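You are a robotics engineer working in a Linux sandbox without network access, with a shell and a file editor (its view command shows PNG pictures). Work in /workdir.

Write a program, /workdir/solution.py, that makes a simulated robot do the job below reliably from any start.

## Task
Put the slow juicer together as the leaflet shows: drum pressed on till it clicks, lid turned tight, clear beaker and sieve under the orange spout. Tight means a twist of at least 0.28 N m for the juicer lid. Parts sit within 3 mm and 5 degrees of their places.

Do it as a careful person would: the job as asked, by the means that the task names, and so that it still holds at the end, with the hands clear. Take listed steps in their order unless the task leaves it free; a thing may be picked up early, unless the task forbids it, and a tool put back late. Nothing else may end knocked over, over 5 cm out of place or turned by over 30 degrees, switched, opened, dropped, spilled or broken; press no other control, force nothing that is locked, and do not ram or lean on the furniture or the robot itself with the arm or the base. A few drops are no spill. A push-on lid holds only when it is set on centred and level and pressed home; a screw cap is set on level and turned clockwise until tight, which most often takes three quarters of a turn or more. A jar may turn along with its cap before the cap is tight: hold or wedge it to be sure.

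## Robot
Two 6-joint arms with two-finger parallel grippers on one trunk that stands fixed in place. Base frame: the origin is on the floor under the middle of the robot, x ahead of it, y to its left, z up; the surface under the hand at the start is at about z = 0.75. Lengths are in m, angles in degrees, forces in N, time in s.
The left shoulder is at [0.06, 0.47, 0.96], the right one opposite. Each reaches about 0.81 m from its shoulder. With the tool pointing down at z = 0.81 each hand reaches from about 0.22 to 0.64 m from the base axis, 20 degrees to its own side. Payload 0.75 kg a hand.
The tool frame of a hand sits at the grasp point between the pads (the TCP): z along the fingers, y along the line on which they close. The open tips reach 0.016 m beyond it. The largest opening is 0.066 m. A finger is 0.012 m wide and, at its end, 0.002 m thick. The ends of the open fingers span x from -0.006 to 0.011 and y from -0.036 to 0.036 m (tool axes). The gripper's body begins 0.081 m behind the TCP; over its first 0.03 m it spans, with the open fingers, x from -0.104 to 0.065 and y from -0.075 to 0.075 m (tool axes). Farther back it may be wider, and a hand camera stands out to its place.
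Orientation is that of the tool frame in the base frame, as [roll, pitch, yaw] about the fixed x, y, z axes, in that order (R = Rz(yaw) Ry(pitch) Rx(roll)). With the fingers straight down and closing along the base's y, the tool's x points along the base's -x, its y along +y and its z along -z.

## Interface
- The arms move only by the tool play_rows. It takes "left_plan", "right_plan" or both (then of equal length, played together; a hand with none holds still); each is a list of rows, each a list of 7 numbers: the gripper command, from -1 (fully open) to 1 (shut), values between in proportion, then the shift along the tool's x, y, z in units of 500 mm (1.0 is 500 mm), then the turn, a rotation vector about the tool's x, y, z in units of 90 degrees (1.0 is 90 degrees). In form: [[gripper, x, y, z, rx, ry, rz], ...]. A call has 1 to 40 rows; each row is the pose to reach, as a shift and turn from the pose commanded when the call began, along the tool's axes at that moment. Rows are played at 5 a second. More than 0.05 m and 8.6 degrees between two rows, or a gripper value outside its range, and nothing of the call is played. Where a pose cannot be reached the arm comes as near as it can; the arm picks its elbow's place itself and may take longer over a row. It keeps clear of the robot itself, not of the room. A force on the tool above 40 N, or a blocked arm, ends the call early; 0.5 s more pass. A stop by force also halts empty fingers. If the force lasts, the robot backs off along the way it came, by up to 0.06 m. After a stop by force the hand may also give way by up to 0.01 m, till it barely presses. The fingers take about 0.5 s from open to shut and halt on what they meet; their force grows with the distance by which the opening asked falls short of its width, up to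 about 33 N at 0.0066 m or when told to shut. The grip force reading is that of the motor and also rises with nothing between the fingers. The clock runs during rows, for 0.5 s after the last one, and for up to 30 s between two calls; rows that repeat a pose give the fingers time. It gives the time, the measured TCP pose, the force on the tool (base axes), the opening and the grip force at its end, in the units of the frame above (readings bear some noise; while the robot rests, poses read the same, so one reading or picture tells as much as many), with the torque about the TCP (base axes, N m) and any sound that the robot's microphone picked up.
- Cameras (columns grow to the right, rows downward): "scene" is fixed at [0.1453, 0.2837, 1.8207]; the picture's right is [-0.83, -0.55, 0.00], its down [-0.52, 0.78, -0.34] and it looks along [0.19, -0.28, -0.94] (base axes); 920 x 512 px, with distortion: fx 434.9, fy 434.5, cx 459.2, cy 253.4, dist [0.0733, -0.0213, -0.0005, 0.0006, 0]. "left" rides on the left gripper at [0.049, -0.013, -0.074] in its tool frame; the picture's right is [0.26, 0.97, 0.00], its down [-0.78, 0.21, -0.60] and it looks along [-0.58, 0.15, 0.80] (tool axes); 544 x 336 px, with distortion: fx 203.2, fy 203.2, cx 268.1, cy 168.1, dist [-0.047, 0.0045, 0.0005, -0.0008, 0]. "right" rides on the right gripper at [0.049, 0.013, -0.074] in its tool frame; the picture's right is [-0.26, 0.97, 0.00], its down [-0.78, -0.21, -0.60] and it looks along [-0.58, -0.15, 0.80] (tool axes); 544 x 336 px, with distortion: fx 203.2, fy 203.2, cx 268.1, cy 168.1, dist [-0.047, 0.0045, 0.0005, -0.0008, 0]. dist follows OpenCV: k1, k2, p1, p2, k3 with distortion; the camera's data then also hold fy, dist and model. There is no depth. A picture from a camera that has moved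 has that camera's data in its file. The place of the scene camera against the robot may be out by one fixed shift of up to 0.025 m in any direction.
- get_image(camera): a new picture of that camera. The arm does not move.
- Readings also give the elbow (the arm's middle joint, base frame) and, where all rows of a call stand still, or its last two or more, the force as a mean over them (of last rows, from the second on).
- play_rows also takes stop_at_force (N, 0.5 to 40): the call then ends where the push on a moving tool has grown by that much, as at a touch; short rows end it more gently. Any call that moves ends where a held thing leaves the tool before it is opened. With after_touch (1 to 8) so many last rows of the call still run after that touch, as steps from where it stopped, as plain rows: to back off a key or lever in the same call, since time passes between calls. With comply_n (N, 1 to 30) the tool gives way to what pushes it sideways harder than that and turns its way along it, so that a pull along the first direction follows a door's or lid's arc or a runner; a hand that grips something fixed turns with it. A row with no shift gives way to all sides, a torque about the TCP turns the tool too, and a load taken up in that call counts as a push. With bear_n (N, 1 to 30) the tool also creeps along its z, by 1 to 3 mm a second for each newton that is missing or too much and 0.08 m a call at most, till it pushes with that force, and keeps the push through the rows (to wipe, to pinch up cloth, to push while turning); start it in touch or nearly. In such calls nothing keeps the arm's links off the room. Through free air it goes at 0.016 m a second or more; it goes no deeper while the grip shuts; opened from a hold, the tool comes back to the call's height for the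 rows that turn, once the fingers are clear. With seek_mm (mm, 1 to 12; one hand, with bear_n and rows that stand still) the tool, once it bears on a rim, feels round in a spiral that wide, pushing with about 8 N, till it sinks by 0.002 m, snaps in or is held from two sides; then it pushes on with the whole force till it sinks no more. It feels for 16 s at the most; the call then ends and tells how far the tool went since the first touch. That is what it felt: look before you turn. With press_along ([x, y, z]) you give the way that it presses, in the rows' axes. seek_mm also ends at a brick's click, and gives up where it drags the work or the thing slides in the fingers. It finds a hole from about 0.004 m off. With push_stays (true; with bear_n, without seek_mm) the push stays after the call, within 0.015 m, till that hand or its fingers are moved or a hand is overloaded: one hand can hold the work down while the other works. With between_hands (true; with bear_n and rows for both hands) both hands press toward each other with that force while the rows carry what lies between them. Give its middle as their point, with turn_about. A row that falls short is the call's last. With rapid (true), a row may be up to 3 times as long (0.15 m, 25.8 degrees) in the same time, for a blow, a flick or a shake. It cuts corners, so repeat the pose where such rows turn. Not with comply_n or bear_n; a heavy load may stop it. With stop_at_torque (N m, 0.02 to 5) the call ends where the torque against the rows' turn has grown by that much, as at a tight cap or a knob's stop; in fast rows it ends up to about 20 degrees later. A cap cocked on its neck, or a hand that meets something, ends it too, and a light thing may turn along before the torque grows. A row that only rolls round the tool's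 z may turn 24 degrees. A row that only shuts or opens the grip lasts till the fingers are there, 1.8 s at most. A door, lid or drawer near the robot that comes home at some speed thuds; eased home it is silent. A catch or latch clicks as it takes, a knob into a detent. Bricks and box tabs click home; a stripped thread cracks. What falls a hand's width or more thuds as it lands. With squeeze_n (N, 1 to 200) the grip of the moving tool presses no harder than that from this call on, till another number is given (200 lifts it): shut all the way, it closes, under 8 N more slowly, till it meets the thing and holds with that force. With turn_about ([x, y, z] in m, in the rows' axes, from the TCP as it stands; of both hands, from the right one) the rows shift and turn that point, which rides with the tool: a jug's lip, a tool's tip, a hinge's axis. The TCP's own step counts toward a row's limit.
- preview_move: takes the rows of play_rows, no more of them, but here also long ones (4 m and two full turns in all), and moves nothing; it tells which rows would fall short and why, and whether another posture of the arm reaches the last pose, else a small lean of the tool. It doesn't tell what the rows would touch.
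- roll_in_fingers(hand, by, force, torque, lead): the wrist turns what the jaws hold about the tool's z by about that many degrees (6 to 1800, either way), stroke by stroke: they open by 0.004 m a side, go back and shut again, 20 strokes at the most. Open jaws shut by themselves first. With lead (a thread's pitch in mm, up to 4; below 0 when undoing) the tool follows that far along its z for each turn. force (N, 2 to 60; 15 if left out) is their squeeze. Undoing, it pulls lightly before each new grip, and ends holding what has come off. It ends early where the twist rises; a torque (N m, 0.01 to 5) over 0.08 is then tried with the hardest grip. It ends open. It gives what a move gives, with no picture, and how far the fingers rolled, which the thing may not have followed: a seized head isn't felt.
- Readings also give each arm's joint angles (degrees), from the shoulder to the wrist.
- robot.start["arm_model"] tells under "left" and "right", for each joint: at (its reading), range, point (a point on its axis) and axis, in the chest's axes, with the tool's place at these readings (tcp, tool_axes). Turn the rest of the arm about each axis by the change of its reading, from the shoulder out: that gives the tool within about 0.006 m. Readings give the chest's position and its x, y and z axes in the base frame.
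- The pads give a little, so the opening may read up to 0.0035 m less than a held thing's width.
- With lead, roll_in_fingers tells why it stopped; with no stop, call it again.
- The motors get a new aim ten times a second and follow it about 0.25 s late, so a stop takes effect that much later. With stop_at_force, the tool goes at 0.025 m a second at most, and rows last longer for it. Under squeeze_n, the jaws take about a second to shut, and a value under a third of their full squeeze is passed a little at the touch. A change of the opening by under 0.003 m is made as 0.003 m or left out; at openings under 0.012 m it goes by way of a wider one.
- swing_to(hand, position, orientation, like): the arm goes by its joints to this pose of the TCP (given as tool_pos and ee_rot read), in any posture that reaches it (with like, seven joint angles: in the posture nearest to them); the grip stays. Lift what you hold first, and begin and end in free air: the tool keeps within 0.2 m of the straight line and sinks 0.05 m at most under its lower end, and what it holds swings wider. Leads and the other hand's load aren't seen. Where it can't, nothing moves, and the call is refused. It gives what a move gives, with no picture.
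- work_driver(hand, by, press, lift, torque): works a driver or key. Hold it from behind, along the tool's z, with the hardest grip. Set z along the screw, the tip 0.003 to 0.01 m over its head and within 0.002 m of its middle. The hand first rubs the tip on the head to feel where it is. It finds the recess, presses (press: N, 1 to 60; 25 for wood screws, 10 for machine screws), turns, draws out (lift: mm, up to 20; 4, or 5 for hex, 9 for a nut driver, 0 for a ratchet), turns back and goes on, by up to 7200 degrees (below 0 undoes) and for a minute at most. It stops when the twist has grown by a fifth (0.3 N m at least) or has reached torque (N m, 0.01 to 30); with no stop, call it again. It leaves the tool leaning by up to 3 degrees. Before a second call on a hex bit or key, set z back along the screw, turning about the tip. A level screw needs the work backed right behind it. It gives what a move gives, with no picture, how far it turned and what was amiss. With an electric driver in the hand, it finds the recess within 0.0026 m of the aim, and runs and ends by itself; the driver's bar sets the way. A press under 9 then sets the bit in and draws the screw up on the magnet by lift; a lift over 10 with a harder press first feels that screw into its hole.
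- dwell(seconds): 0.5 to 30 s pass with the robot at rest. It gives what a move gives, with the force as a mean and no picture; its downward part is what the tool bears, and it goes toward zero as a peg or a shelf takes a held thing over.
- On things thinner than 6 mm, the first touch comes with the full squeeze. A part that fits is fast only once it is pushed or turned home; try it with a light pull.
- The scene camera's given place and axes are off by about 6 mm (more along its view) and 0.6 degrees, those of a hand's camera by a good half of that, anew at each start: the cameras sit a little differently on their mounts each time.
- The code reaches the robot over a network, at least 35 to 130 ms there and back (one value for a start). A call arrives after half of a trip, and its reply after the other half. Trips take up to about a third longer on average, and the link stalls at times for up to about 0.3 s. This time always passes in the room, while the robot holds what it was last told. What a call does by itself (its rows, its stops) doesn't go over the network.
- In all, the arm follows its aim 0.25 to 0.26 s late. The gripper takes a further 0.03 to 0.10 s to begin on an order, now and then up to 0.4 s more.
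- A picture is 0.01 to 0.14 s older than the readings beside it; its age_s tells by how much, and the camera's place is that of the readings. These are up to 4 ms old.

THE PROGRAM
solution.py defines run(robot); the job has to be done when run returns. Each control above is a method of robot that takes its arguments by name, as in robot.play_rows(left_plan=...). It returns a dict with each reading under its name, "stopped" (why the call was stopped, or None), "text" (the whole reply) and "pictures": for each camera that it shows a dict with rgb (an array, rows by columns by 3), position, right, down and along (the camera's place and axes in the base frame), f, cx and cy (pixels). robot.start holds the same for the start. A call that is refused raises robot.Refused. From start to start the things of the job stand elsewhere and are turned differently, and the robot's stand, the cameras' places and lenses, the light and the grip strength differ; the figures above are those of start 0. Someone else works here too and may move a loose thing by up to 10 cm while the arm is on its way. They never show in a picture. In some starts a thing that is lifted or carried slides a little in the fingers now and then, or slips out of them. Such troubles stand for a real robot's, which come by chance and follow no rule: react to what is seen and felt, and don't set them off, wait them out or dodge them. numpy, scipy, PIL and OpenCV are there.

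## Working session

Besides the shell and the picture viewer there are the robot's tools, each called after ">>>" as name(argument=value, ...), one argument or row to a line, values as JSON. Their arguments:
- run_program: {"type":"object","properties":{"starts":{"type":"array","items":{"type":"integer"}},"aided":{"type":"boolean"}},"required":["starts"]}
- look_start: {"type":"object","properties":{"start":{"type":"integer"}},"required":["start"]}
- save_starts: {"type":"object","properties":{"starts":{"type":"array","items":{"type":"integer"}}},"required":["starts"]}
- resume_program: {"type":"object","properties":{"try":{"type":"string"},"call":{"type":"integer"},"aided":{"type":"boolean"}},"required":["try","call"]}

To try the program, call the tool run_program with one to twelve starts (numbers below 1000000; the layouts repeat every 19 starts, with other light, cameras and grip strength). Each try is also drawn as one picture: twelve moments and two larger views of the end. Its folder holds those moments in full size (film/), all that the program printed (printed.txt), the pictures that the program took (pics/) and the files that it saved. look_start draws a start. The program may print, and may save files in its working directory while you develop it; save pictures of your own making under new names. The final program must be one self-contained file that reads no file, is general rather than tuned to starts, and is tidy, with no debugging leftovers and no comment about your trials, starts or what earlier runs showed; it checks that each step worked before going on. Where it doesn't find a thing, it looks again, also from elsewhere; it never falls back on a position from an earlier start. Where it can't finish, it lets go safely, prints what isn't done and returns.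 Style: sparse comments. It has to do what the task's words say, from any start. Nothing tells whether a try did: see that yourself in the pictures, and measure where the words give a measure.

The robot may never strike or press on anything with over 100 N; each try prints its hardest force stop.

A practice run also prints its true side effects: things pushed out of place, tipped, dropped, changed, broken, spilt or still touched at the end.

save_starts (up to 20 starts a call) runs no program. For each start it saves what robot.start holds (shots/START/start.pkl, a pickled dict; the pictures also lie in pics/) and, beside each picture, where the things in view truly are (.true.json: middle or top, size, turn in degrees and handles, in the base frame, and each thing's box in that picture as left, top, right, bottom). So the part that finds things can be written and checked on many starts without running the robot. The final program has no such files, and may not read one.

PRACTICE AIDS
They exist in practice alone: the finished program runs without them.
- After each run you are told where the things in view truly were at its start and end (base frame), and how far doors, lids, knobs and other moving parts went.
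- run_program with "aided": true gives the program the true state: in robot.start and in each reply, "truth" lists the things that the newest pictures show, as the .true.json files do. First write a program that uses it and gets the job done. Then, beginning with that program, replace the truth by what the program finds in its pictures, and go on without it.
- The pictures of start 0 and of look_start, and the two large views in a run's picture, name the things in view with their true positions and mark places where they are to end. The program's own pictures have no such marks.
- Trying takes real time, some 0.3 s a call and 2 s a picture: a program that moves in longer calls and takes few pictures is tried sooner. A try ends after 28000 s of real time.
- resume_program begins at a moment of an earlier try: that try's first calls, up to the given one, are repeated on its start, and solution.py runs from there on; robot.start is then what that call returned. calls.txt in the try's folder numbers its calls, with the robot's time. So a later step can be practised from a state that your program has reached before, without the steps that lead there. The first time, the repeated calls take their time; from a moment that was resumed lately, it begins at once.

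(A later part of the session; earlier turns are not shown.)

```bash
cd /workdir; cat src/10_* src/25_* src/40_* src/60_* src/70_*
```

```text
"""Puts the slow juicer together with two soft arms, guided by edge models of its parts."""
import re
from operator import itemgetter

import cv2
import numpy as np
from scipy.spatial import ConvexHull
from scipy.spatial.transform import Rotation

MM, DEG = 0.001, np.pi / 180
TABLE = 0.75
UP = np.array([0.0, 0.0, 1.0])
norm, first = np.linalg.norm, itemgetter(0)


# ---------------------------------------------------------------- poses

def pose(p=(0, 0, 0), R=np.eye(3)):
    T = np.eye(4)
    T[:3, :3], T[:3, 3] = R, p
    return T


def turn(axis, degrees):
    c, s, R = np.cos(degrees * DEG), np.sin(degrees * DEG), np.eye(3)
    i, j = {'x': (1, 2), 'y': (2, 0), 'z': (0, 1)}[axis]
    R[i, i], R[i, j], R[j, i], R[j, j] = c, -s, s, c
    return R


def apply(T, X):
    return np.asarray(X) @ T[:3, :3].T + T[:3, 3]


def inv(T):
    return pose(-T[:3, :3].T @ T[:3, 3], T[:3, :3].T)


def step(d):
    """The pose of a shift and a rotation vector."""
    return pose(d[:3], Rotation.from_rotvec(d[3:]).as_matrix())


def gap(A, B):
    """The shift and rotation vector that lead from A to B, in A's axes."""
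    D = inv(A) @ B
    return np.r_[D[:3, 3], Rotation.from_matrix(D[:3, :3]).as_rotvec()]


def adjoint(T):
    A = np.zeros((6, 6))
    A[:3, :3] = A[3:, 3:] = T[:3, :3]
    A[:3, 3:] = np.cross(T[:3, 3], T[:3, :3].T).T
    return A


def shifted(T, d):
    return pose(T[:3, 3] + d, T[:3, :3])


def spread(side, along, tilt, spin):
    """Standard deviations of a pose, given in mm and degrees."""
    return np.r_[np.array([side, side, along]) * MM, np.array([tilt, tilt, spin]) * DEG]


def lean(T):
    return np.arccos(np.clip(T[2, 2], -1, 1)) / DEG


def fallen(T):
    return lean(T) > 50


def bearing(v):
    return np.arctan2(v[1], v[0]) / DEG


def level(T, z):
    return pose([*T[:2, 3], z], turn('z', bearing(T[:3, 0])))


def drawn_back(T, distance):
    return shifted(T, -distance * T[:3, 2])


def facing(T):
    return bearing(np.cross(T[:3, 1], UP))


def finger(side):
    flip = np.array([1, side, 1])
    edges = [((8.7, .1, 16), (-1.1, 0, 15.8)), ((9.2, .4, 13.3), (18.8, 6.2, -38)), ((-2, .25, 13.3), (-23.1, 6, -46.2)),
             ((8.4, 1.3, 17), (12.6, 10, -3.3)), ((.5, 2.4, -7.2), (-12.8, 6.1, -44.2)), ((3.2, 2.3, -6), (10.4, 6.2, -43))]
    blade = [(8.7, .1, 16), (-1.1, 0, 15.8), (8.7, 2, 16), (-1.1, 2, 15.8), (18.8, 6.2, -38), (17.5, 19, -23.6),
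             (-32.5, 8.6, -73), (-32.5, 22, -73), (15, 8.6, -62), (18, 26, -42)]
    root = [(15.5 + 12.5 * np.cos(a), y, -49.5 + 12.5 * np.sin(a)) for a in np.arange(12) * 30 * DEG for y in (7.5, 28.5)]
    return Shape([line(a * flip, b * flip) for a, b in edges],
                 blocks=[blade * flip, root * flip, box((-30, 20), (8.6, 28), (-58, -85)) * flip])


FINGERS = {side: finger(side) for side in (1, -1)}
TRAY = Shape(outline(105.2, 150.2, 13.6, 10.3, TEAL, -1) + outline(104.7, 149.8, 13.6, 3.9, TEAL, 1))
BASE = Shape(outline(59.4, 134.4, 22.2, 11.4, face=-1) + outline(59.4, 134.4, 22.2, 2.8, face=1)
             + [ring(53.8, 12.3, face=1)]
             + [ring(r, z, span=span, face=face) for span in ((-65, 65), (115, 245))
                for r, z, face in ((47.7, 109.5, -1), (43.7, 109.5, 1), (47.7, 100.3, 1), (43.7, 100.3, -1))]
             + [ring(r, 16.3, at=(0, y)) for r in (31.5, 31.5) for y in (95.3, -95.3)],
             [(54.2, 14, 49.7, 97), (5.8, 104, 5.8, 124)], [[(53.5, 12), (49, 99), (0, 99)]],
             [box((-56, 56), (-128, 128), (2, 10))])
CLEAR = Shape([ring(29.5, 64), ring(27.4, 64), ring(29.2, 0, face=1)]
              + [ring(29.6, z, ORANGE) for z in (52.9, 36.8, 20.8)], [(29.6, 3, 29.6, 61)])
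BLACK = Shape([ring(29.2, 64), ring(27, 64), ring(29.1, 1.4)], [(29.2, 3, 29.2, 61)],
              [[(0, 3), (27.3, 3), (27.3, 63), (29, 63), (29, 0)]])
SIEVE = Shape([ring(29.3, 31.1), ring(24.9, 31.1), ring(23.4, 14.4, face=-1), ring(16.9, 3.2, face=-1),
               ring(29.2, 21.2, face=1)], [], [[(0, 1), (19, 1), (23, 14), (25, 30), (29, 30), (25, 16), (20, 0)]])
SEAL = Shape([ring(17, 9.9), ring(10.1, 9.9), ring(17, 0.8), ring(10.1, 0.8)], [(17, 1, 17, 9)],
             [[(10.3, 0), (10.3, 9.3), (16.8, 9.3), (16.8, 0)]])
DRUM = Shape([ring(42.5, 50.2), ring(43.1, 36.9, DARK), ring(43.1, 22.8, DARK), ring(43.2, 1.5, face=1),
              ring(41.1, 0.4, face=-1), ring(7.7, 14)]
             + [line((x, -46, z), (x, -81.7, z)) for x in (-12.9, 12.9) for z in (0.6, 19.5)]
             + [line((x, -81.7, 0.6), (x, -81.7, 19.5)) for x in (-12.9, 12.9)]
             + [line((-6.6, y, 16.7), (6.6, y, 16.7)) for y in (83.8, 76.7)]
             + [line((x, y, 1), (x, y, 16.7)) for x in (-6.6, 6.6) for y in (83.8, 76.7)],
             [(42.9, 3, 42.9, 47)], [], [box((-12, 12), (-79, -43), (1.5, 18.5)), box((-8, 8), (80, 84), (2, 13))])
CAGE = Shape([ring(r, z) for r in (37.4, 34.6) for z in (55, 43.7)]
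             + [ring(r, z) for r in (37.6, 34.1) for z in (6.7, 0.1)], [],
             [[(35, low), (35, high), (37, high), (37, low)] for low, high in ((43.5, 54.5), (.5, 5.5))])
STRAINER = Shape([ring(32.9, 64.8), ring(28.9, 64.9), ring(27.6, 51.8, face=-1), ring(31.5, 52.5, face=1),
                  ring(24.1, 11), ring(22.3, 0.4, face=1)], [(24.1, 10, 30, 48)],
                 [[(20, 0), (29.3, 51), (29.3, 64), (32.5, 64), (31.5, 51), (29.5, 50), (22, 0)]])
AUGER = Shape([ring(6.9, 67.5), ring(18.7, 43.4), ring(21.9, 34), ring(16.1, 0.2, face=1)],
              [(6.8, 57, 6.8, 66), (8.8, 52, 18.3, 44)], [[(0, 67), (6.5, 67), (6.5, 54), (19, 42), (15, 0)]])
LID = Shape([ring(21.7, 84.8), ring(22.8, 38, face=1), ring(40.1, 37.9), ring(46.4, 31, face=-1),
             ring(47.6, 1.5, face=1), ring(46.7, 8.2, face=1)], [(23, 44, 23, 81), (47, 10, 47, 28)],
            [[(21.5, 42), (21.5, 83)]])
CONE = Shape([ring(31, 34), ring(28.8, 33.9), ring(16.8, 15.1), ring(16.9, 0.5), ring(30.9, 24.4, face=1),
              ring(19.4, 1.3, face=1)], [(30.9, 25, 30.9, 33)],
             [[(17, 0), (17, 13.5), (29.2, 25), (29.2, 33), (30.7, 33), (30.7, 24), (19, 12), (19, 0)]])
PUSHER = Shape([ring(13.3, 70.4, face=-1), ring(20.5, 39.8), ring(15.9, 1.2)], [(13.8, 48, 13.8, 67), (15.3, 2, 15.3, 32)],
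               [[(0, 68.5), (13.5, 68.5), (13.5, 45), (20, 39), (15.5, 35), (15.5, 0)]])


# ---------------------------------------------------------------- what is known, and how well

class Frame:
    """A pose T in its parent's axes, whose error is a block of the belief's covariance.
    Doubts about it are given in the axes of its pivot."""
    pivot = np.eye(4)

    def __init__(self, belief, T, sigma, parent=None, shape=None):
        self.T, self.parent, self.shape = T, parent, shape
        self.columns = belief.add(self, sigma)

    def world(self):
        return self.parent.world() @ self.T if self.parent else self.T

    def sway(self, size):
        """The twist of this frame about the origin for each unit of error."""
        J = self.parent.sway(size) if self.parent else np.zeros((6, size))
        J[:, self.columns] += adjoint(self.world())
        return J

    def correct(self, error):
        self.T = self.T @ step(error)


class Belief:
    """A Kalman filter over all frames, fed with the edges in pictures."""
    MODEL_ERROR = spread(.15, .15, .1, .1)

    def __init__(self):
        self.frames, self.P = [], np.zeros((0, 0))
        self.random = np.random.default_rng(0)

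    def add(self, frame, sigma):
        columns = slice(len(self.P), len(self.P) + len(sigma))
        self.P = np.pad(self.P, (0, len(sigma)))
        self.P[columns, columns] = np.diag(np.square(sigma))
        self.frames.append(frame)
        return columns

    def loosen(self, frame, sigma, keep=1.0):
        root = adjoint(frame.pivot) * sigma
        self.P[frame.columns] *= keep
        self.P[:, frame.columns] *= keep
        self.P[frame.columns, frame.columns] += root @ root.T

    def put(self, frame, T, sigma, parent=None):
        frame.T, frame.parent = T, parent
        self.loosen(frame, sigma, 0)

    def relative(self, frame, other):
        """The error of a frame against another, in its own axes, for each unit of error."""
        size = len(self.P)
        return adjoint(inv(frame.world())) @ (frame.sway(size) - (other.sway(size) if other else 0))

    def attach(self, frame, parent):
        A = np.eye(len(self.P))
        A[frame.columns] = self.relative(frame, parent)
        self.P = A @ self.P @ A.T
        frame.T, frame.parent = inv(parent.world()) @ frame.world() if parent else frame.world(), parent

    def state(self):
        return self.P.copy(), [f.T for f in self.frames]

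    def restore(self, state):
        self.P = state[0].copy()
        for frame, T in zip(self.frames, state[1]):
            frame.T = T

    def bodies(self):
        return [(f.shape, f.world()) for f in self.frames if f.shape and f.T is not None]

    def fit(self, view, camera, things, least=0.0):
        """Aligns the things' edges with the picture. Gives the share of each thing's edges that was found;
        learns nothing if the first thing's share is under least."""
        before = self.state()
        values, vectors = np.linalg.eigh(self.P)
        root = vectors * np.sqrt(np.maximum(values, 0))
        _, gains, ways = np.linalg.svd(np.vstack([self.relative(t, camera) for t in things]) @ root, full_matrices=False)
        basis = root @ ways[gains > 2e-6].T
        rank = basis.shape[1]
        z = np.zeros(rank + 6 * len(things))
        for stage in range(4):
            view.T, bodies = camera.world(), self.bodies()
            traces = [view.trace(t.shape, t.world(), bodies) for t in things]
            owner = np.concatenate([np.full(len(trace[0]), k) for k, trace in enumerate(traces)])
            _, X, uv, normals, kinds, groups = (np.concatenate(column) for column in zip(*traces))
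            if (owner == 0).sum() < 12:
                found = np.zeros(len(owner))
                break
            levers, D = view.lever(X, normals), np.zeros((len(X), len(z)))
            for k, thing in enumerate(things):
                own = levers[owner == k] @ adjoint(thing.world())
                D[owner == k, :rank] = own @ self.relative(thing, camera) @ basis
                D[owner == k, rank + 6 * k:rank + 6 * k + 6] = own * self.MODEL_ERROR
            width = np.percentile(norm(D, axis=1), 90) / (1, 4, np.inf, np.inf)[stage]
            places, strengths = view.marks(uv, normals, kinds, int(np.clip(3 * width + 3, 3, 60)))
            places += (D[:, :rank] @ z[:rank])[:, None]
            z, found = self.align(D, places, strengths, z, width, (1, .25, 0, 0)[stage])
            member = np.unique(1000 * owner + groups)[:, None] == 1000 * owner + groups
            sums, weight = member @ (D * found[:, None]) * 2, 2 * member @ found + 1 / .25 ** 2
            information = np.eye(len(z)) + 2 * (D.T * found) @ D - (sums.T / weight) @ sums
            seen = nearest(places, strengths, D @ z, 1.0)[0]
            if stage > 1:
                z = np.linalg.solve(information, 2 * D.T @ (found * seen) - (sums.T / weight) @ (2 * member @ (found * seen)))
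            self.restore(before)
            for frame in self.frames:
                if frame.T is not None:
                    frame.correct((basis @ z[:rank])[frame.columns])
        shares = [found[owner == k].sum() / max(20, (owner == k).sum()) for k in range(len(things))]
        if shares[0] > least:
            self.P = self.P - basis @ (np.eye(rank) - np.linalg.inv(information)[:rank, :rank]) @ basis.T
        else:
            self.restore(before)
        view.T = camera.world()
        return shares

    def align(self, D, places, strengths, start, width, scatter):
        """The errors, in standard deviations, that put most edge points on marks; tried from many starts."""
        Z = start[None]
        if scatter and width > .7:
            Z = start + scatter * self.random.normal(size=(1200, len(start))) * self.random.uniform(.3, 1.4, (1200, 1))
            few = self.random.permutation(len(D))[:150]
            scores = nearest(places[few], strengths[few], Z @ D[few].T, max(1.2, width / 4))[1].sum(1)
            Z = np.vstack([start, Z[np.argsort(-scores)[:24]]])
        for blur in np.geomspace(max(1.2, width / 4), .9, 8):
            seen, found = nearest(places, strengths, Z @ D.T, blur)
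            weighted = D.T * found[:, None] / blur ** 2
            Z = np.linalg.solve(np.eye(len(start)) + weighted @ D, weighted @ seen[..., None])[..., 0]
        found = nearest(places, strengths, Z @ D.T, 1.0)[1]
        best = np.argmax(found.sum(1) - (Z ** 2).sum(1) / 2)
        return Z[best], found[best]


def nearest(places, strengths, expected, blur):
    """For each edge point the mark that best fits the expected offset, and how well."""
    fits = strengths * np.exp(-.5 * ((places - expected[..., None]) / blur) ** 2)
    best = fits.argmax(-1)
    return places[np.arange(len(places)), best], np.take_along_axis(fits, best[..., None], -1)[..., 0]


# ---------------------------------------------------------------- keeping clear

def hand_cloud(opening):
    """Points on the fingers and on the gripper's body, in the tool's axes."""
    tip, knee = box((-2, 9), (0, 2), (16,)), np.array([(-13, 4, -24), (-13, 19, -24), (17.5, 4, -24), (17.5, 19, -24)])
    root = box((-32, 28), (8, 28), (-55,))
    blade = np.vstack([np.linspace(tip, knee, 6), np.linspace(knee, root, 4)]).reshape(-1, 3) + [0, opening / MM / 2, 0]
    body = np.vstack([box(np.linspace(-104, 65, 8), np.linspace(-75, 75, 7), (-81,)),
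                      box((-104, 65), np.linspace(-75, 75, 5), (-111, -150))])
    return np.vstack([blade, blade * [1, -1, 1], body]) * MM


def gaps(points, posts):
    """The least distance of the points from each upright post (x, y, radius, top)."""
    aside = norm(points[:, None, :2] - posts[:, :2], axis=2) - posts[:, 2]
    above = points[:, 2:] - posts[:, 3]
    return np.where((aside > 0) & (above > 0), np.hypot(aside, above), np.maximum(aside, above)).min(0)


def crowding(points, posts, margin):
    return (np.maximum(1 - gaps(points, posts) / margin, 0) ** 2).sum()


def strain(q):
    """How awkward a posture is: stretched, folded, or with the wrist near a limit or straight."""
    if q is None:
        return np.inf
    over = np.array([(44 - q[2]) / 14, (q[2] - 138) / 12, (22 - abs(q[4])) / 12, (abs(q[3]) - 85) / 30,
                     (q[4] - 100) / 12, (-15 - q[4]) / 40, (abs(q[5]) - 120) / 25, (-50 - q[1]) / 20])
    return (np.maximum(over, 0) ** 2).sum()


# ---------------------------------------------------------------- finding things anywhere

# Mean and spread of the logarithms of brightness, of red against green and of blue against both; the table is 0.
COLOURS = {'teal': ((-.6, -.3, .11), (.7, .08, .07)), 'orange': ((-.65, .39, -.88), (.5, .12, .22)),
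           'green': ((-.95, -.46, -.31), (.5, .15, .14)), 'brown': ((-1, .35, -.45), (.4, .12, .16)),
           'cream': ((-.5, .04, -.14), (.4, .05, .06)), 'steel': ((-.95, 0, -.04), (.45, .05, .05)),
           'dark': ((-1.35, -.02, -.01), (.42, .08, .08)), 'black': ((-2.4, 0, .02), (.7, .09, .09)),
           'glass': ((-.4, -.09, .03), (.3, .09, .06)), 'ivory': ((-.2, .02, -.08), (.45, .05, .07))}
WAYS = 8


def patch(colour, r, z, at=(0, 0)):
    """Points of a thing that show this colour."""
    a = np.arange(10) * 36 * DEG
    return WAYS + list(COLOURS).index(colour), np.c_[at[0] + r * np.cos(a), at[1] + r * np.sin(a), z + 0 * a] * MM


def grid(low, high, z, pitch=3 * MM):
    return box(np.arange(low[0], high[0], pitch), np.arange(low[1], high[1], pitch), [z])


class Chart:
    """A view, as one layer for each direction of edges and one for each colour; blind where bodies are in the way."""

    def __init__(self, view, bodies=()):
        self.view = view
        gx, gy = (cv2.Sobel(view.image, -1, *order) / 8 for order in ((1, 0), (0, 1)))
        layers, (v, u) = [], np.indices(gx.shape[:2], np.float32)
        way = np.arctan2(2 * (gx * gy).sum(2), (gx * gx - gy * gy).sum(2)) / 2
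        rise = np.sqrt((gx * gx + gy * gy).sum(2))
        beside = np.maximum(*(cv2.remap(rise, u + s * np.cos(way), v + s * np.sin(way), cv2.INTER_LINEAR) for s in (1, -1)))
        power = (rise / (25 + view.image[..., 0]) ** .7) ** 2
        strength = np.where(rise >= beside, power / (power + .13 ** 2), 0)
        for k in range(WAYS):
            layer = (strength * np.cos(way - k * np.pi / WAYS) ** 10).astype(np.float32)
            layers.append(cv2.GaussianBlur(cv2.dilate(layer, np.ones((3, 3))), (0, 0), .6))
        rgb = cv2.GaussianBlur(view.rgb.astype(np.float32), (0, 0), 1) + 8
        low, high = np.percentile(rgb.sum(2), (80, 95))
        white = np.median(rgb[(rgb.sum(2) >= low) & (rgb.sum(2) <= high)], axis=0)
        tints = np.log(rgb / white) @ np.array([[1 / 3, 1, -.5], [1 / 3, -1, -.5], [1 / 3, 0, 1]])
        layers += [np.exp(-(((tints - mean) / sigma) ** 2).sum(2) / 4) for mean, sigma in COLOURS.values()]
        blind, eye = np.zeros(u[::4, ::4].size, bool), view.T[:3, 3]
        far = eye + view.rays(np.c_[u[::4, ::4].ravel(), v[::4, ::4].ravel()])
        for body, place in bodies:
            blind |= body.hides(apply(inv(place), eye), apply(inv(place), far))
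        blind = cv2.dilate(blind.reshape(u[::4, ::4].shape).astype(np.uint8), np.ones((3, 3)))
        self.sight = 1 - cv2.resize(blind, u.shape[::-1])
        self.sight[[0, -1]] = self.sight[:, [0, -1]] = 0
        self.layers = np.array(layers, np.float32) * self.sight

    def read(self, X, layer):
        """For each row of points, the sum of a layer over them and how many of them are in sight."""
        u, v = np.moveaxis(np.clip(self.view.project(X).round(), 0, self.view.size - 1).astype(int), -1, 0)
        return np.array([self.layers[layer, v, u].sum(-1), self.sight[v, u].sum(-1)])


def candidates(charts, thing, places, turns, count=4):
    """The best few (score, pose) of a thing among these places and turns: sifted by colour, ranked by edges too."""
    colours = np.ones((len(turns), len(places)))
    for R, colour in zip(turns, colours):
        for layer, points in thing.patches:
            live = colour > .3
            found, seen = sum(chart.read(places[live, None] + points @ R.T, layer) for chart in charts)
            colour[live] *= ((found + .6) / (seen + 2)) ** (1 / len(thing.patches))
    best = np.argsort(-colours, axis=None)[:8000]
    ways, spots = np.unravel_index(best[colours.flat[best] > .33], colours.shape)
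    cells = np.unique(np.c_[ways, places[spots] // .04], axis=0, return_inverse=True)[1].ravel()
    scores = np.zeros(len(spots))
    for cell in np.unique(cells):
        own, sums = cells == cell, 0
        T = pose(places[spots[own]].mean(0), turns[ways[own][0]])
        for chart in charts:
            _, X, _, normals, _, _ = chart.view.trace(thing.shape, T, [(thing.shape, T)], 6)
            layer = (np.arctan2(normals[:, 1], normals[:, 0]) / np.pi * WAYS).round().astype(int) % WAYS
            sums = sums + chart.read(X + (places[spots[own]] - T[:3, 3])[:, None], layer)
        scores[own] = sums[0] / (sums[1] + 15) * colours[ways[own], spots[own]] ** .5
    result = []
    while len(result) < count and scores.any():
        k = scores.argmax()
        result.append((scores[k], pose(places[spots[k]], turns[ways[k]])))
        scores[norm(places[spots] - places[spots[k]], axis=1) < .025] = 0
    return result
```

```bash
cd /workdir; cat src/50_*; cat tools/build.py; cat tools/x12.py
```

```text
# ---------------------------------------------------------------- arms

UPPER, FORE, PALM = .3058, .3, .1997
CRANK = np.array([0, 11.23, -11.23, 0, 0, 0])
LIMITS = np.array([(-170, 170), (-88, 78), (-5, 160), (-165, 165), (-100, 120), (-165, 165)])
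GIVE = np.array([.66, .24, .22, .8, 1.2, 2.3])  # degrees for each N m
OPEN = 66 * MM
PINCH = np.array([3.8, 0, 12]) * MM


class Trouble(Exception):
    """A step that did not work out."""


class Astray(Trouble):
    def __init__(self):
        super().__init__('the base is not where it was')


def chain(q):
    """The tool's pose in the shoulder's axes, and each joint's twist."""
    T, twists = np.eye(4), []
    for angle, axis, length in zip(q, 'zyyzyz', (0, UPPER, FORE, 0, 0, PALM)):
        way = T[:3, 'xyz'.index(axis)]
        twists.append(np.r_[np.cross(T[:3, 3], way), way])
        R = turn(axis, angle)
        T = T @ pose(R[:, 2] * length, R)
    return T, np.array(twists).T


def solve(T, near):
    """The joint angles, nearest to near, that give the tool this pose; None out of reach."""
    wrist = T[:3, 3] - T[:3, 2] * PALM
    span = norm(wrist)
    if not .1 < span < UPPER + FORE - MM:
        return None
    heading, slope = bearing(wrist), np.arccos(wrist[2] / span) / DEG
    upper = slope - np.arccos((UPPER ** 2 + span ** 2 - FORE ** 2) / (2 * UPPER * span)) / DEG
    fore = slope + np.arccos((FORE ** 2 + span ** 2 - UPPER ** 2) / (2 * FORE * span)) / DEG
    M = (turn('z', heading) @ turn('y', fore)).T @ T[:3, :3]
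    options = [np.array([heading, upper, fore - upper, bearing(s * M[:2, 2]), s * np.arccos(np.clip(M[2, 2], -1, 1)) / DEG,
                         bearing(s * M[2, :2] * [-1, 1])]) for s in (1, -1)]
    return min(options, key=lambda q: norm(q - near))


def pointing(heading, tilt):
    """Tool axes with the fingers leaning from straight down toward a heading, the camera beneath them."""
    return turn('z', heading) @ turn('y', 180 - tilt)


class Joints(Frame):
    """The tool as the joint readings q place it; T holds the readings' offsets."""
    q = None

    def world(self):
        return self.parent.world() @ chain(self.q + self.T)[0]

    def sway(self, size):
        J = self.parent.sway(size)
        J[:, self.columns] += adjoint(self.parent.world()) @ chain(self.q + self.T)[1] * DEG
        return J

    def correct(self, error):
        self.T = self.T + error


class Lag:
    """How far the command has to lead each soft joint: a filter on its sag and its friction."""

    def __init__(self):
        self.x = np.array([(0, .3), (-.85, .6), (-.5, .42), (0, .18), (-.1, .22), (0, .3)])
        self.doubt = np.array([(.06, .1), (.3, .2), (.25, .12), (.06, .05), (.12, .05), (.06, .06)])
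        self.P = np.array([np.diag(d ** 2) for d in self.doubt])

    @staticmethod
    def terms(q, way):
        upper, fore = np.sin(q[1] * DEG), np.sin((q[1] + q[2]) * DEG)
        load = np.array([1, upper + .6 * fore + .05, .9 * fore + .1, 1, 1, 1])
        return np.c_[load, way * (.3 + .7 * abs(load))]

    def lead(self, q, way):
        return (self.terms(q, way) * self.x).sum(1)

    def age(self, degrees):
        self.P += np.array([np.diag(d ** 2) for d in self.doubt]) * min(.008 + degrees / 250, .3)

    def learn(self, q, way, error):
        for j, h in enumerate(self.terms(q, way)):
            if way[j]:
                gain = self.P[j] @ h / (h @ self.P[j] @ h + (.1, .15, .22, .25, .25, .25)[j] ** 2)
                self.x[j] += gain * np.clip(error[j], -1.5, 1.5)
                self.P[j] -= np.outer(gain, h @ self.P[j])
        self.x[:, 1] = np.clip(self.x[:, 1], 0, 1.6)


class Arm:
    SLACK = spread(.6, .6, .15, .15)
    REACH = .592

    def __init__(self, robot, belief, name):
        self.robot, self.belief, self.name = robot, belief, name
        self.side = 1 if name == 'left' else -1
        start = robot.start
        self.shoulder = np.add(start['chest position'], start['arm_model'][name]['point'][1]).round(3)
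        self.stand = Frame(belief, pose(self.shoulder), spread(3, 2, .6, .6))
        self.joints = Joints(belief, np.zeros(6), (1.5, 1.5, 1.5, 3.5, 3, 3.5), self.stand)
        self.hand = Frame(belief, np.eye(4), self.SLACK, self.joints)
        mount = inv(self.reading(start)) @ View(start['pictures'][name]).told
        self.camera = Frame(belief, mount, spread(2, 4, .22, .22), self.hand)
        self.fingers = [Frame(belief, np.eye(4), spread(.1, .1, .01, .01), self.hand, FINGERS[s]) for s in (1, -1)]
        self.signs = np.array([-self.side, 1, 1, -self.side, 1, -self.side])
        self.lag, self.opening, self.load, self.snaps = Lag(), OPEN, None, 0
        self.read(start)
        self.command, self.synced = self.joints.q, False

    def reading(self, reply):
        R = Rotation.from_euler('xyz', reply[self.name + '_ee_rot'], degrees=True).as_matrix()
        return pose(reply[self.name + '_tool_pos'], R)

    def read(self, reply):
        rough = np.delete(reply[self.name + '_joint angles'], 2) * self.signs + CRANK
        q = solve(shifted(self.reading(reply), -self.shoulder), rough)
        q = rough if q is None or norm(q - rough) > 4 else q
        keep = 1.0 if self.joints.q is None else np.exp(-norm(q - self.joints.q) / 40)
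        self.joints.q, self.hand.T = q, step(keep * gap(np.eye(4), self.hand.T))
        self.belief.loosen(self.hand, self.SLACK * np.sqrt(1 - keep ** 2), keep)
        self.width = reply[self.name + '_width']
        self.snaps += len(re.findall(r'heard:.*(snap|click)', reply['text']))
        self.force = np.array(reply[self.name + '_contact_force'])
        self.torque = np.array(reply[self.name + '_torque'])
        for finger, side in zip(self.fingers, (1, -1)):
            finger.T = pose((0, side * self.width / 2, 0))

    @property
    def pose(self):
        return self.hand.world()

    def heading(self, point):
        return bearing(point - self.shoulder)

    def angles(self, T, near=None):
        """The readings at which the hand truly has this pose; None where it cannot."""
        near = self.joints.q * [1, 1, 1, .3, 1, .3] if near is None else near
        q = solve(inv(self.stand.world()) @ T @ inv(self.hand.T), near + self.joints.T)
        if q is None:
            return None
        q = q - self.joints.T
        return q if (q > LIMITS[:, 0]).all() and (q < LIMITS[:, 1]).all() else None

    def rest(self):
        return self.angles(pose([.26, self.side * .48, 1.1], pointing(0, 0)))

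    def pose_at(self, q):
        return self.stand.world() @ chain(q + self.joints.T)[0] @ self.hand.T

    def within_reach(self, T):
        """The pose, drawn toward the shoulder as far as that is needed."""
        wrist = T[:3, 3] - T[:3, 2] * PALM - self.shoulder
        flat = np.hypot(*wrist[:2])
        return shifted(T, wrist * [1, 1, 0] * (min(np.sqrt(max(self.REACH ** 2 - wrist[2] ** 2, 0)), flat) / flat - 1))

    def jump(self, q):
        """Goes to joint readings by an absolute order, after which the command is known again."""
        q = q + self.lag.lead(q, 0)
        T = shifted(chain(q)[0], self.shoulder)
        self.read(self.robot.swing_to(
            hand=self.name, position=T[:3, 3].tolist(), like=np.insert((q - CRANK) * self.signs, 2, 0).tolist(),
            orientation=Rotation.from_matrix(T[:3, :3]).as_euler('xyz', degrees=True).tolist()))
        self.command, self.synced = q, True

    def play(self, commands, **options):
        """Plays joint commands as rows, split where they are too long. False if the call was cut short."""
        path = [self.command]
        for q in commands:
            d = gap(chain(path[-1])[0], chain(q)[0])
            count = int(max(norm(d[:3]) / .036, norm(d[3:]) / DEG / 6, abs(q - path[-1]).max() / 9)) + 1
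            path += list(np.linspace(path[-1], q, count + 1)[1:])
        grip = float(np.clip(1 - 2 * self.opening / OPEN, -1, 1))
        for k in range(1, len(path), 40):
            origin, part = chain(self.command)[0], path[k:k + 40]
            rows = [[grip, *(gap(origin, chain(q)[0]) / ([.5] * 3 + [np.pi / 2] * 3)).tolist()] for q in part]
            reply = self.robot.play_rows(**{self.name + '_plan': rows}, **options)
            self.read(reply)
            self.command = part[-1]
            cut = reply['stopped'] or 'now the measured' in reply['text'] or 'out of reach' in reply['text']
            if cut:
                self.command, self.synced = self.joints.q + self.lag.lead(self.joints.q, 0), False
            if self.load and ('left the tool' in reply['text'] or self.width < self.load.width - 10 * MM):
                self.load.lose()
                self.load = None
                raise Trouble('it slipped out of the fingers')
            if cut:
                return False
        return True

    def follow(self, path, free=True, **options):
        """Goes through joint readings, leading each joint by what sag and friction hold it back."""
        start, end = self.joints.q, path[-1]
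        moves = np.diff([start, *path], axis=0)
        ways = np.sign(moves) * (abs(moves) * len(path) > .04)
        commands = [q + self.lag.lead(q, way) for q, way in zip(path, ways)]
        done = self.play(commands + commands[-1:] * 2 + [end + self.lag.lead(end, 0)], **options)
        self.lag.age(norm((end - start)[:3]))
        if done and free and self.synced:
            self.lag.learn(end, ways[-1], end - self.joints.q)
        return done

    def glide(self, *goals, pace=.012, **options):
        """Moves the hand along straight lines, by pace a row."""
        path, T, q = [], self.pose, self.joints.q
        for goal in goals:
            d = gap(T, goal)
            count = int(max(norm(d[:3]), norm(d[3:]) * .2) / pace) + 1
            for share in np.arange(1, count + 1) / count:
                q = self.angles(T @ step(d * share), q)
                if q is None:
                    raise Trouble(f'the {self.name} arm cannot reach')
                path.append(q)
            T = goal
        return self.follow(path, **options)

    def settle(self, goal, within=.6 * MM, tries=4):
        for _ in range(tries):
            miss = goal[:3, 3] - self.pose[:3, 3]
            if norm(miss * [1, 1, .5]) < within:
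                break
            self.glide(goal, pace=.004)

    def push(self, force, q, rows=8, **options):
        """Leads the joints beyond the readings q by as much as makes the hand exert this force."""
        T, twists = chain(q)
        end = q + self.lag.lead(q, 0) + GIVE * (twists.T @ np.r_[force, np.cross(T[:3, 3], force)])
        return self.play([*np.linspace(self.command, end, rows + 1)[1:], end, end], **options)

    def grip(self, opening, rows=4, **options):
        self.opening = opening
        self.play([self.command] * rows, **options)

    def look(self):
        view = View(self.robot.get_image(camera=self.name)['pictures'][self.name])
        view.T = self.camera.world()
        return view
"""build.py [dbg xN] [RUN:CALL]"""
import glob,sys,base64
src=''.join(open(f).read() for f in sorted(glob.glob('/workdir/src/*.py')))
for extra in sys.argv[1:]:
    if ':' in extra:
        run,call=extra.split(':'); f=glob.glob(f'/workdir/runs/{run}*/state_{call}_*.bin')[0]; print(f)
        src+=f'\nSTATE = ({call}, {base64.b64encode(open(f,"rb").read())!r}, {f.split("_")[-1][:-4]!r})\n'
    else: src+='\n'+open('/workdir/tools/'+extra+'.py').read()
compile(src,'solution.py','exec'); open('/workdir/solution.py','w').write(src); print(len(src.split('\n')),'lines')

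def resume(job, tag):
    arm = job.arms[1]; arm.read(job.robot.start); job.arms[0].read(job.robot.start)
    for a in job.arms:
        a.command, a.synced = a.joints.q + a.lag.lead(a.joints.q, 0), False
        a.jump(a.joints.q)
    part = job.parts[6]; part.lose()
    job.mount(part)
```

```bash
cd /workdir
cp -r src src_v045; python3 tools/build.py; awk '{ if (length($0)>135) print FILENAME": "FNR": "length($0) }' solution.py; python3 -m pyflakes solution.py 2>&1 | head; ls tools
```

```text
1534 lines
python3.13: No module named pyflakes
astray.py
b1.pkl
b1.py
b2.py
b3.py
base.py
build.py
bundle.py
cal0.py
cases.py
catches.py
core.py
dbg.py
dev.py
e1.py
e2.py
e3.py
e4.py
e5.py
e6.py
fing.npy
fing.py
fing2.npy
fing2.py
fing3.py
firstwatch.py
grips.py
k1.py
k2.py
k3.py
k4.py
loc.py
models.txt
mont.py
mounts.npy
mounts2.npy
ov.py
oval.py
plot.py
pm.py
r1.py
replay.py
s1.py
s2.py
s3.py
seatstats.py
solution_v021.py
sub.py
t1.py
tape.py
twists.py
vis.py
x1.py
x10.py
x11.py
x12.py
x2.py
x3.py
x4.py
x5.py
x6.py
x7.py
x8.py
x9.py
zoom.py
```

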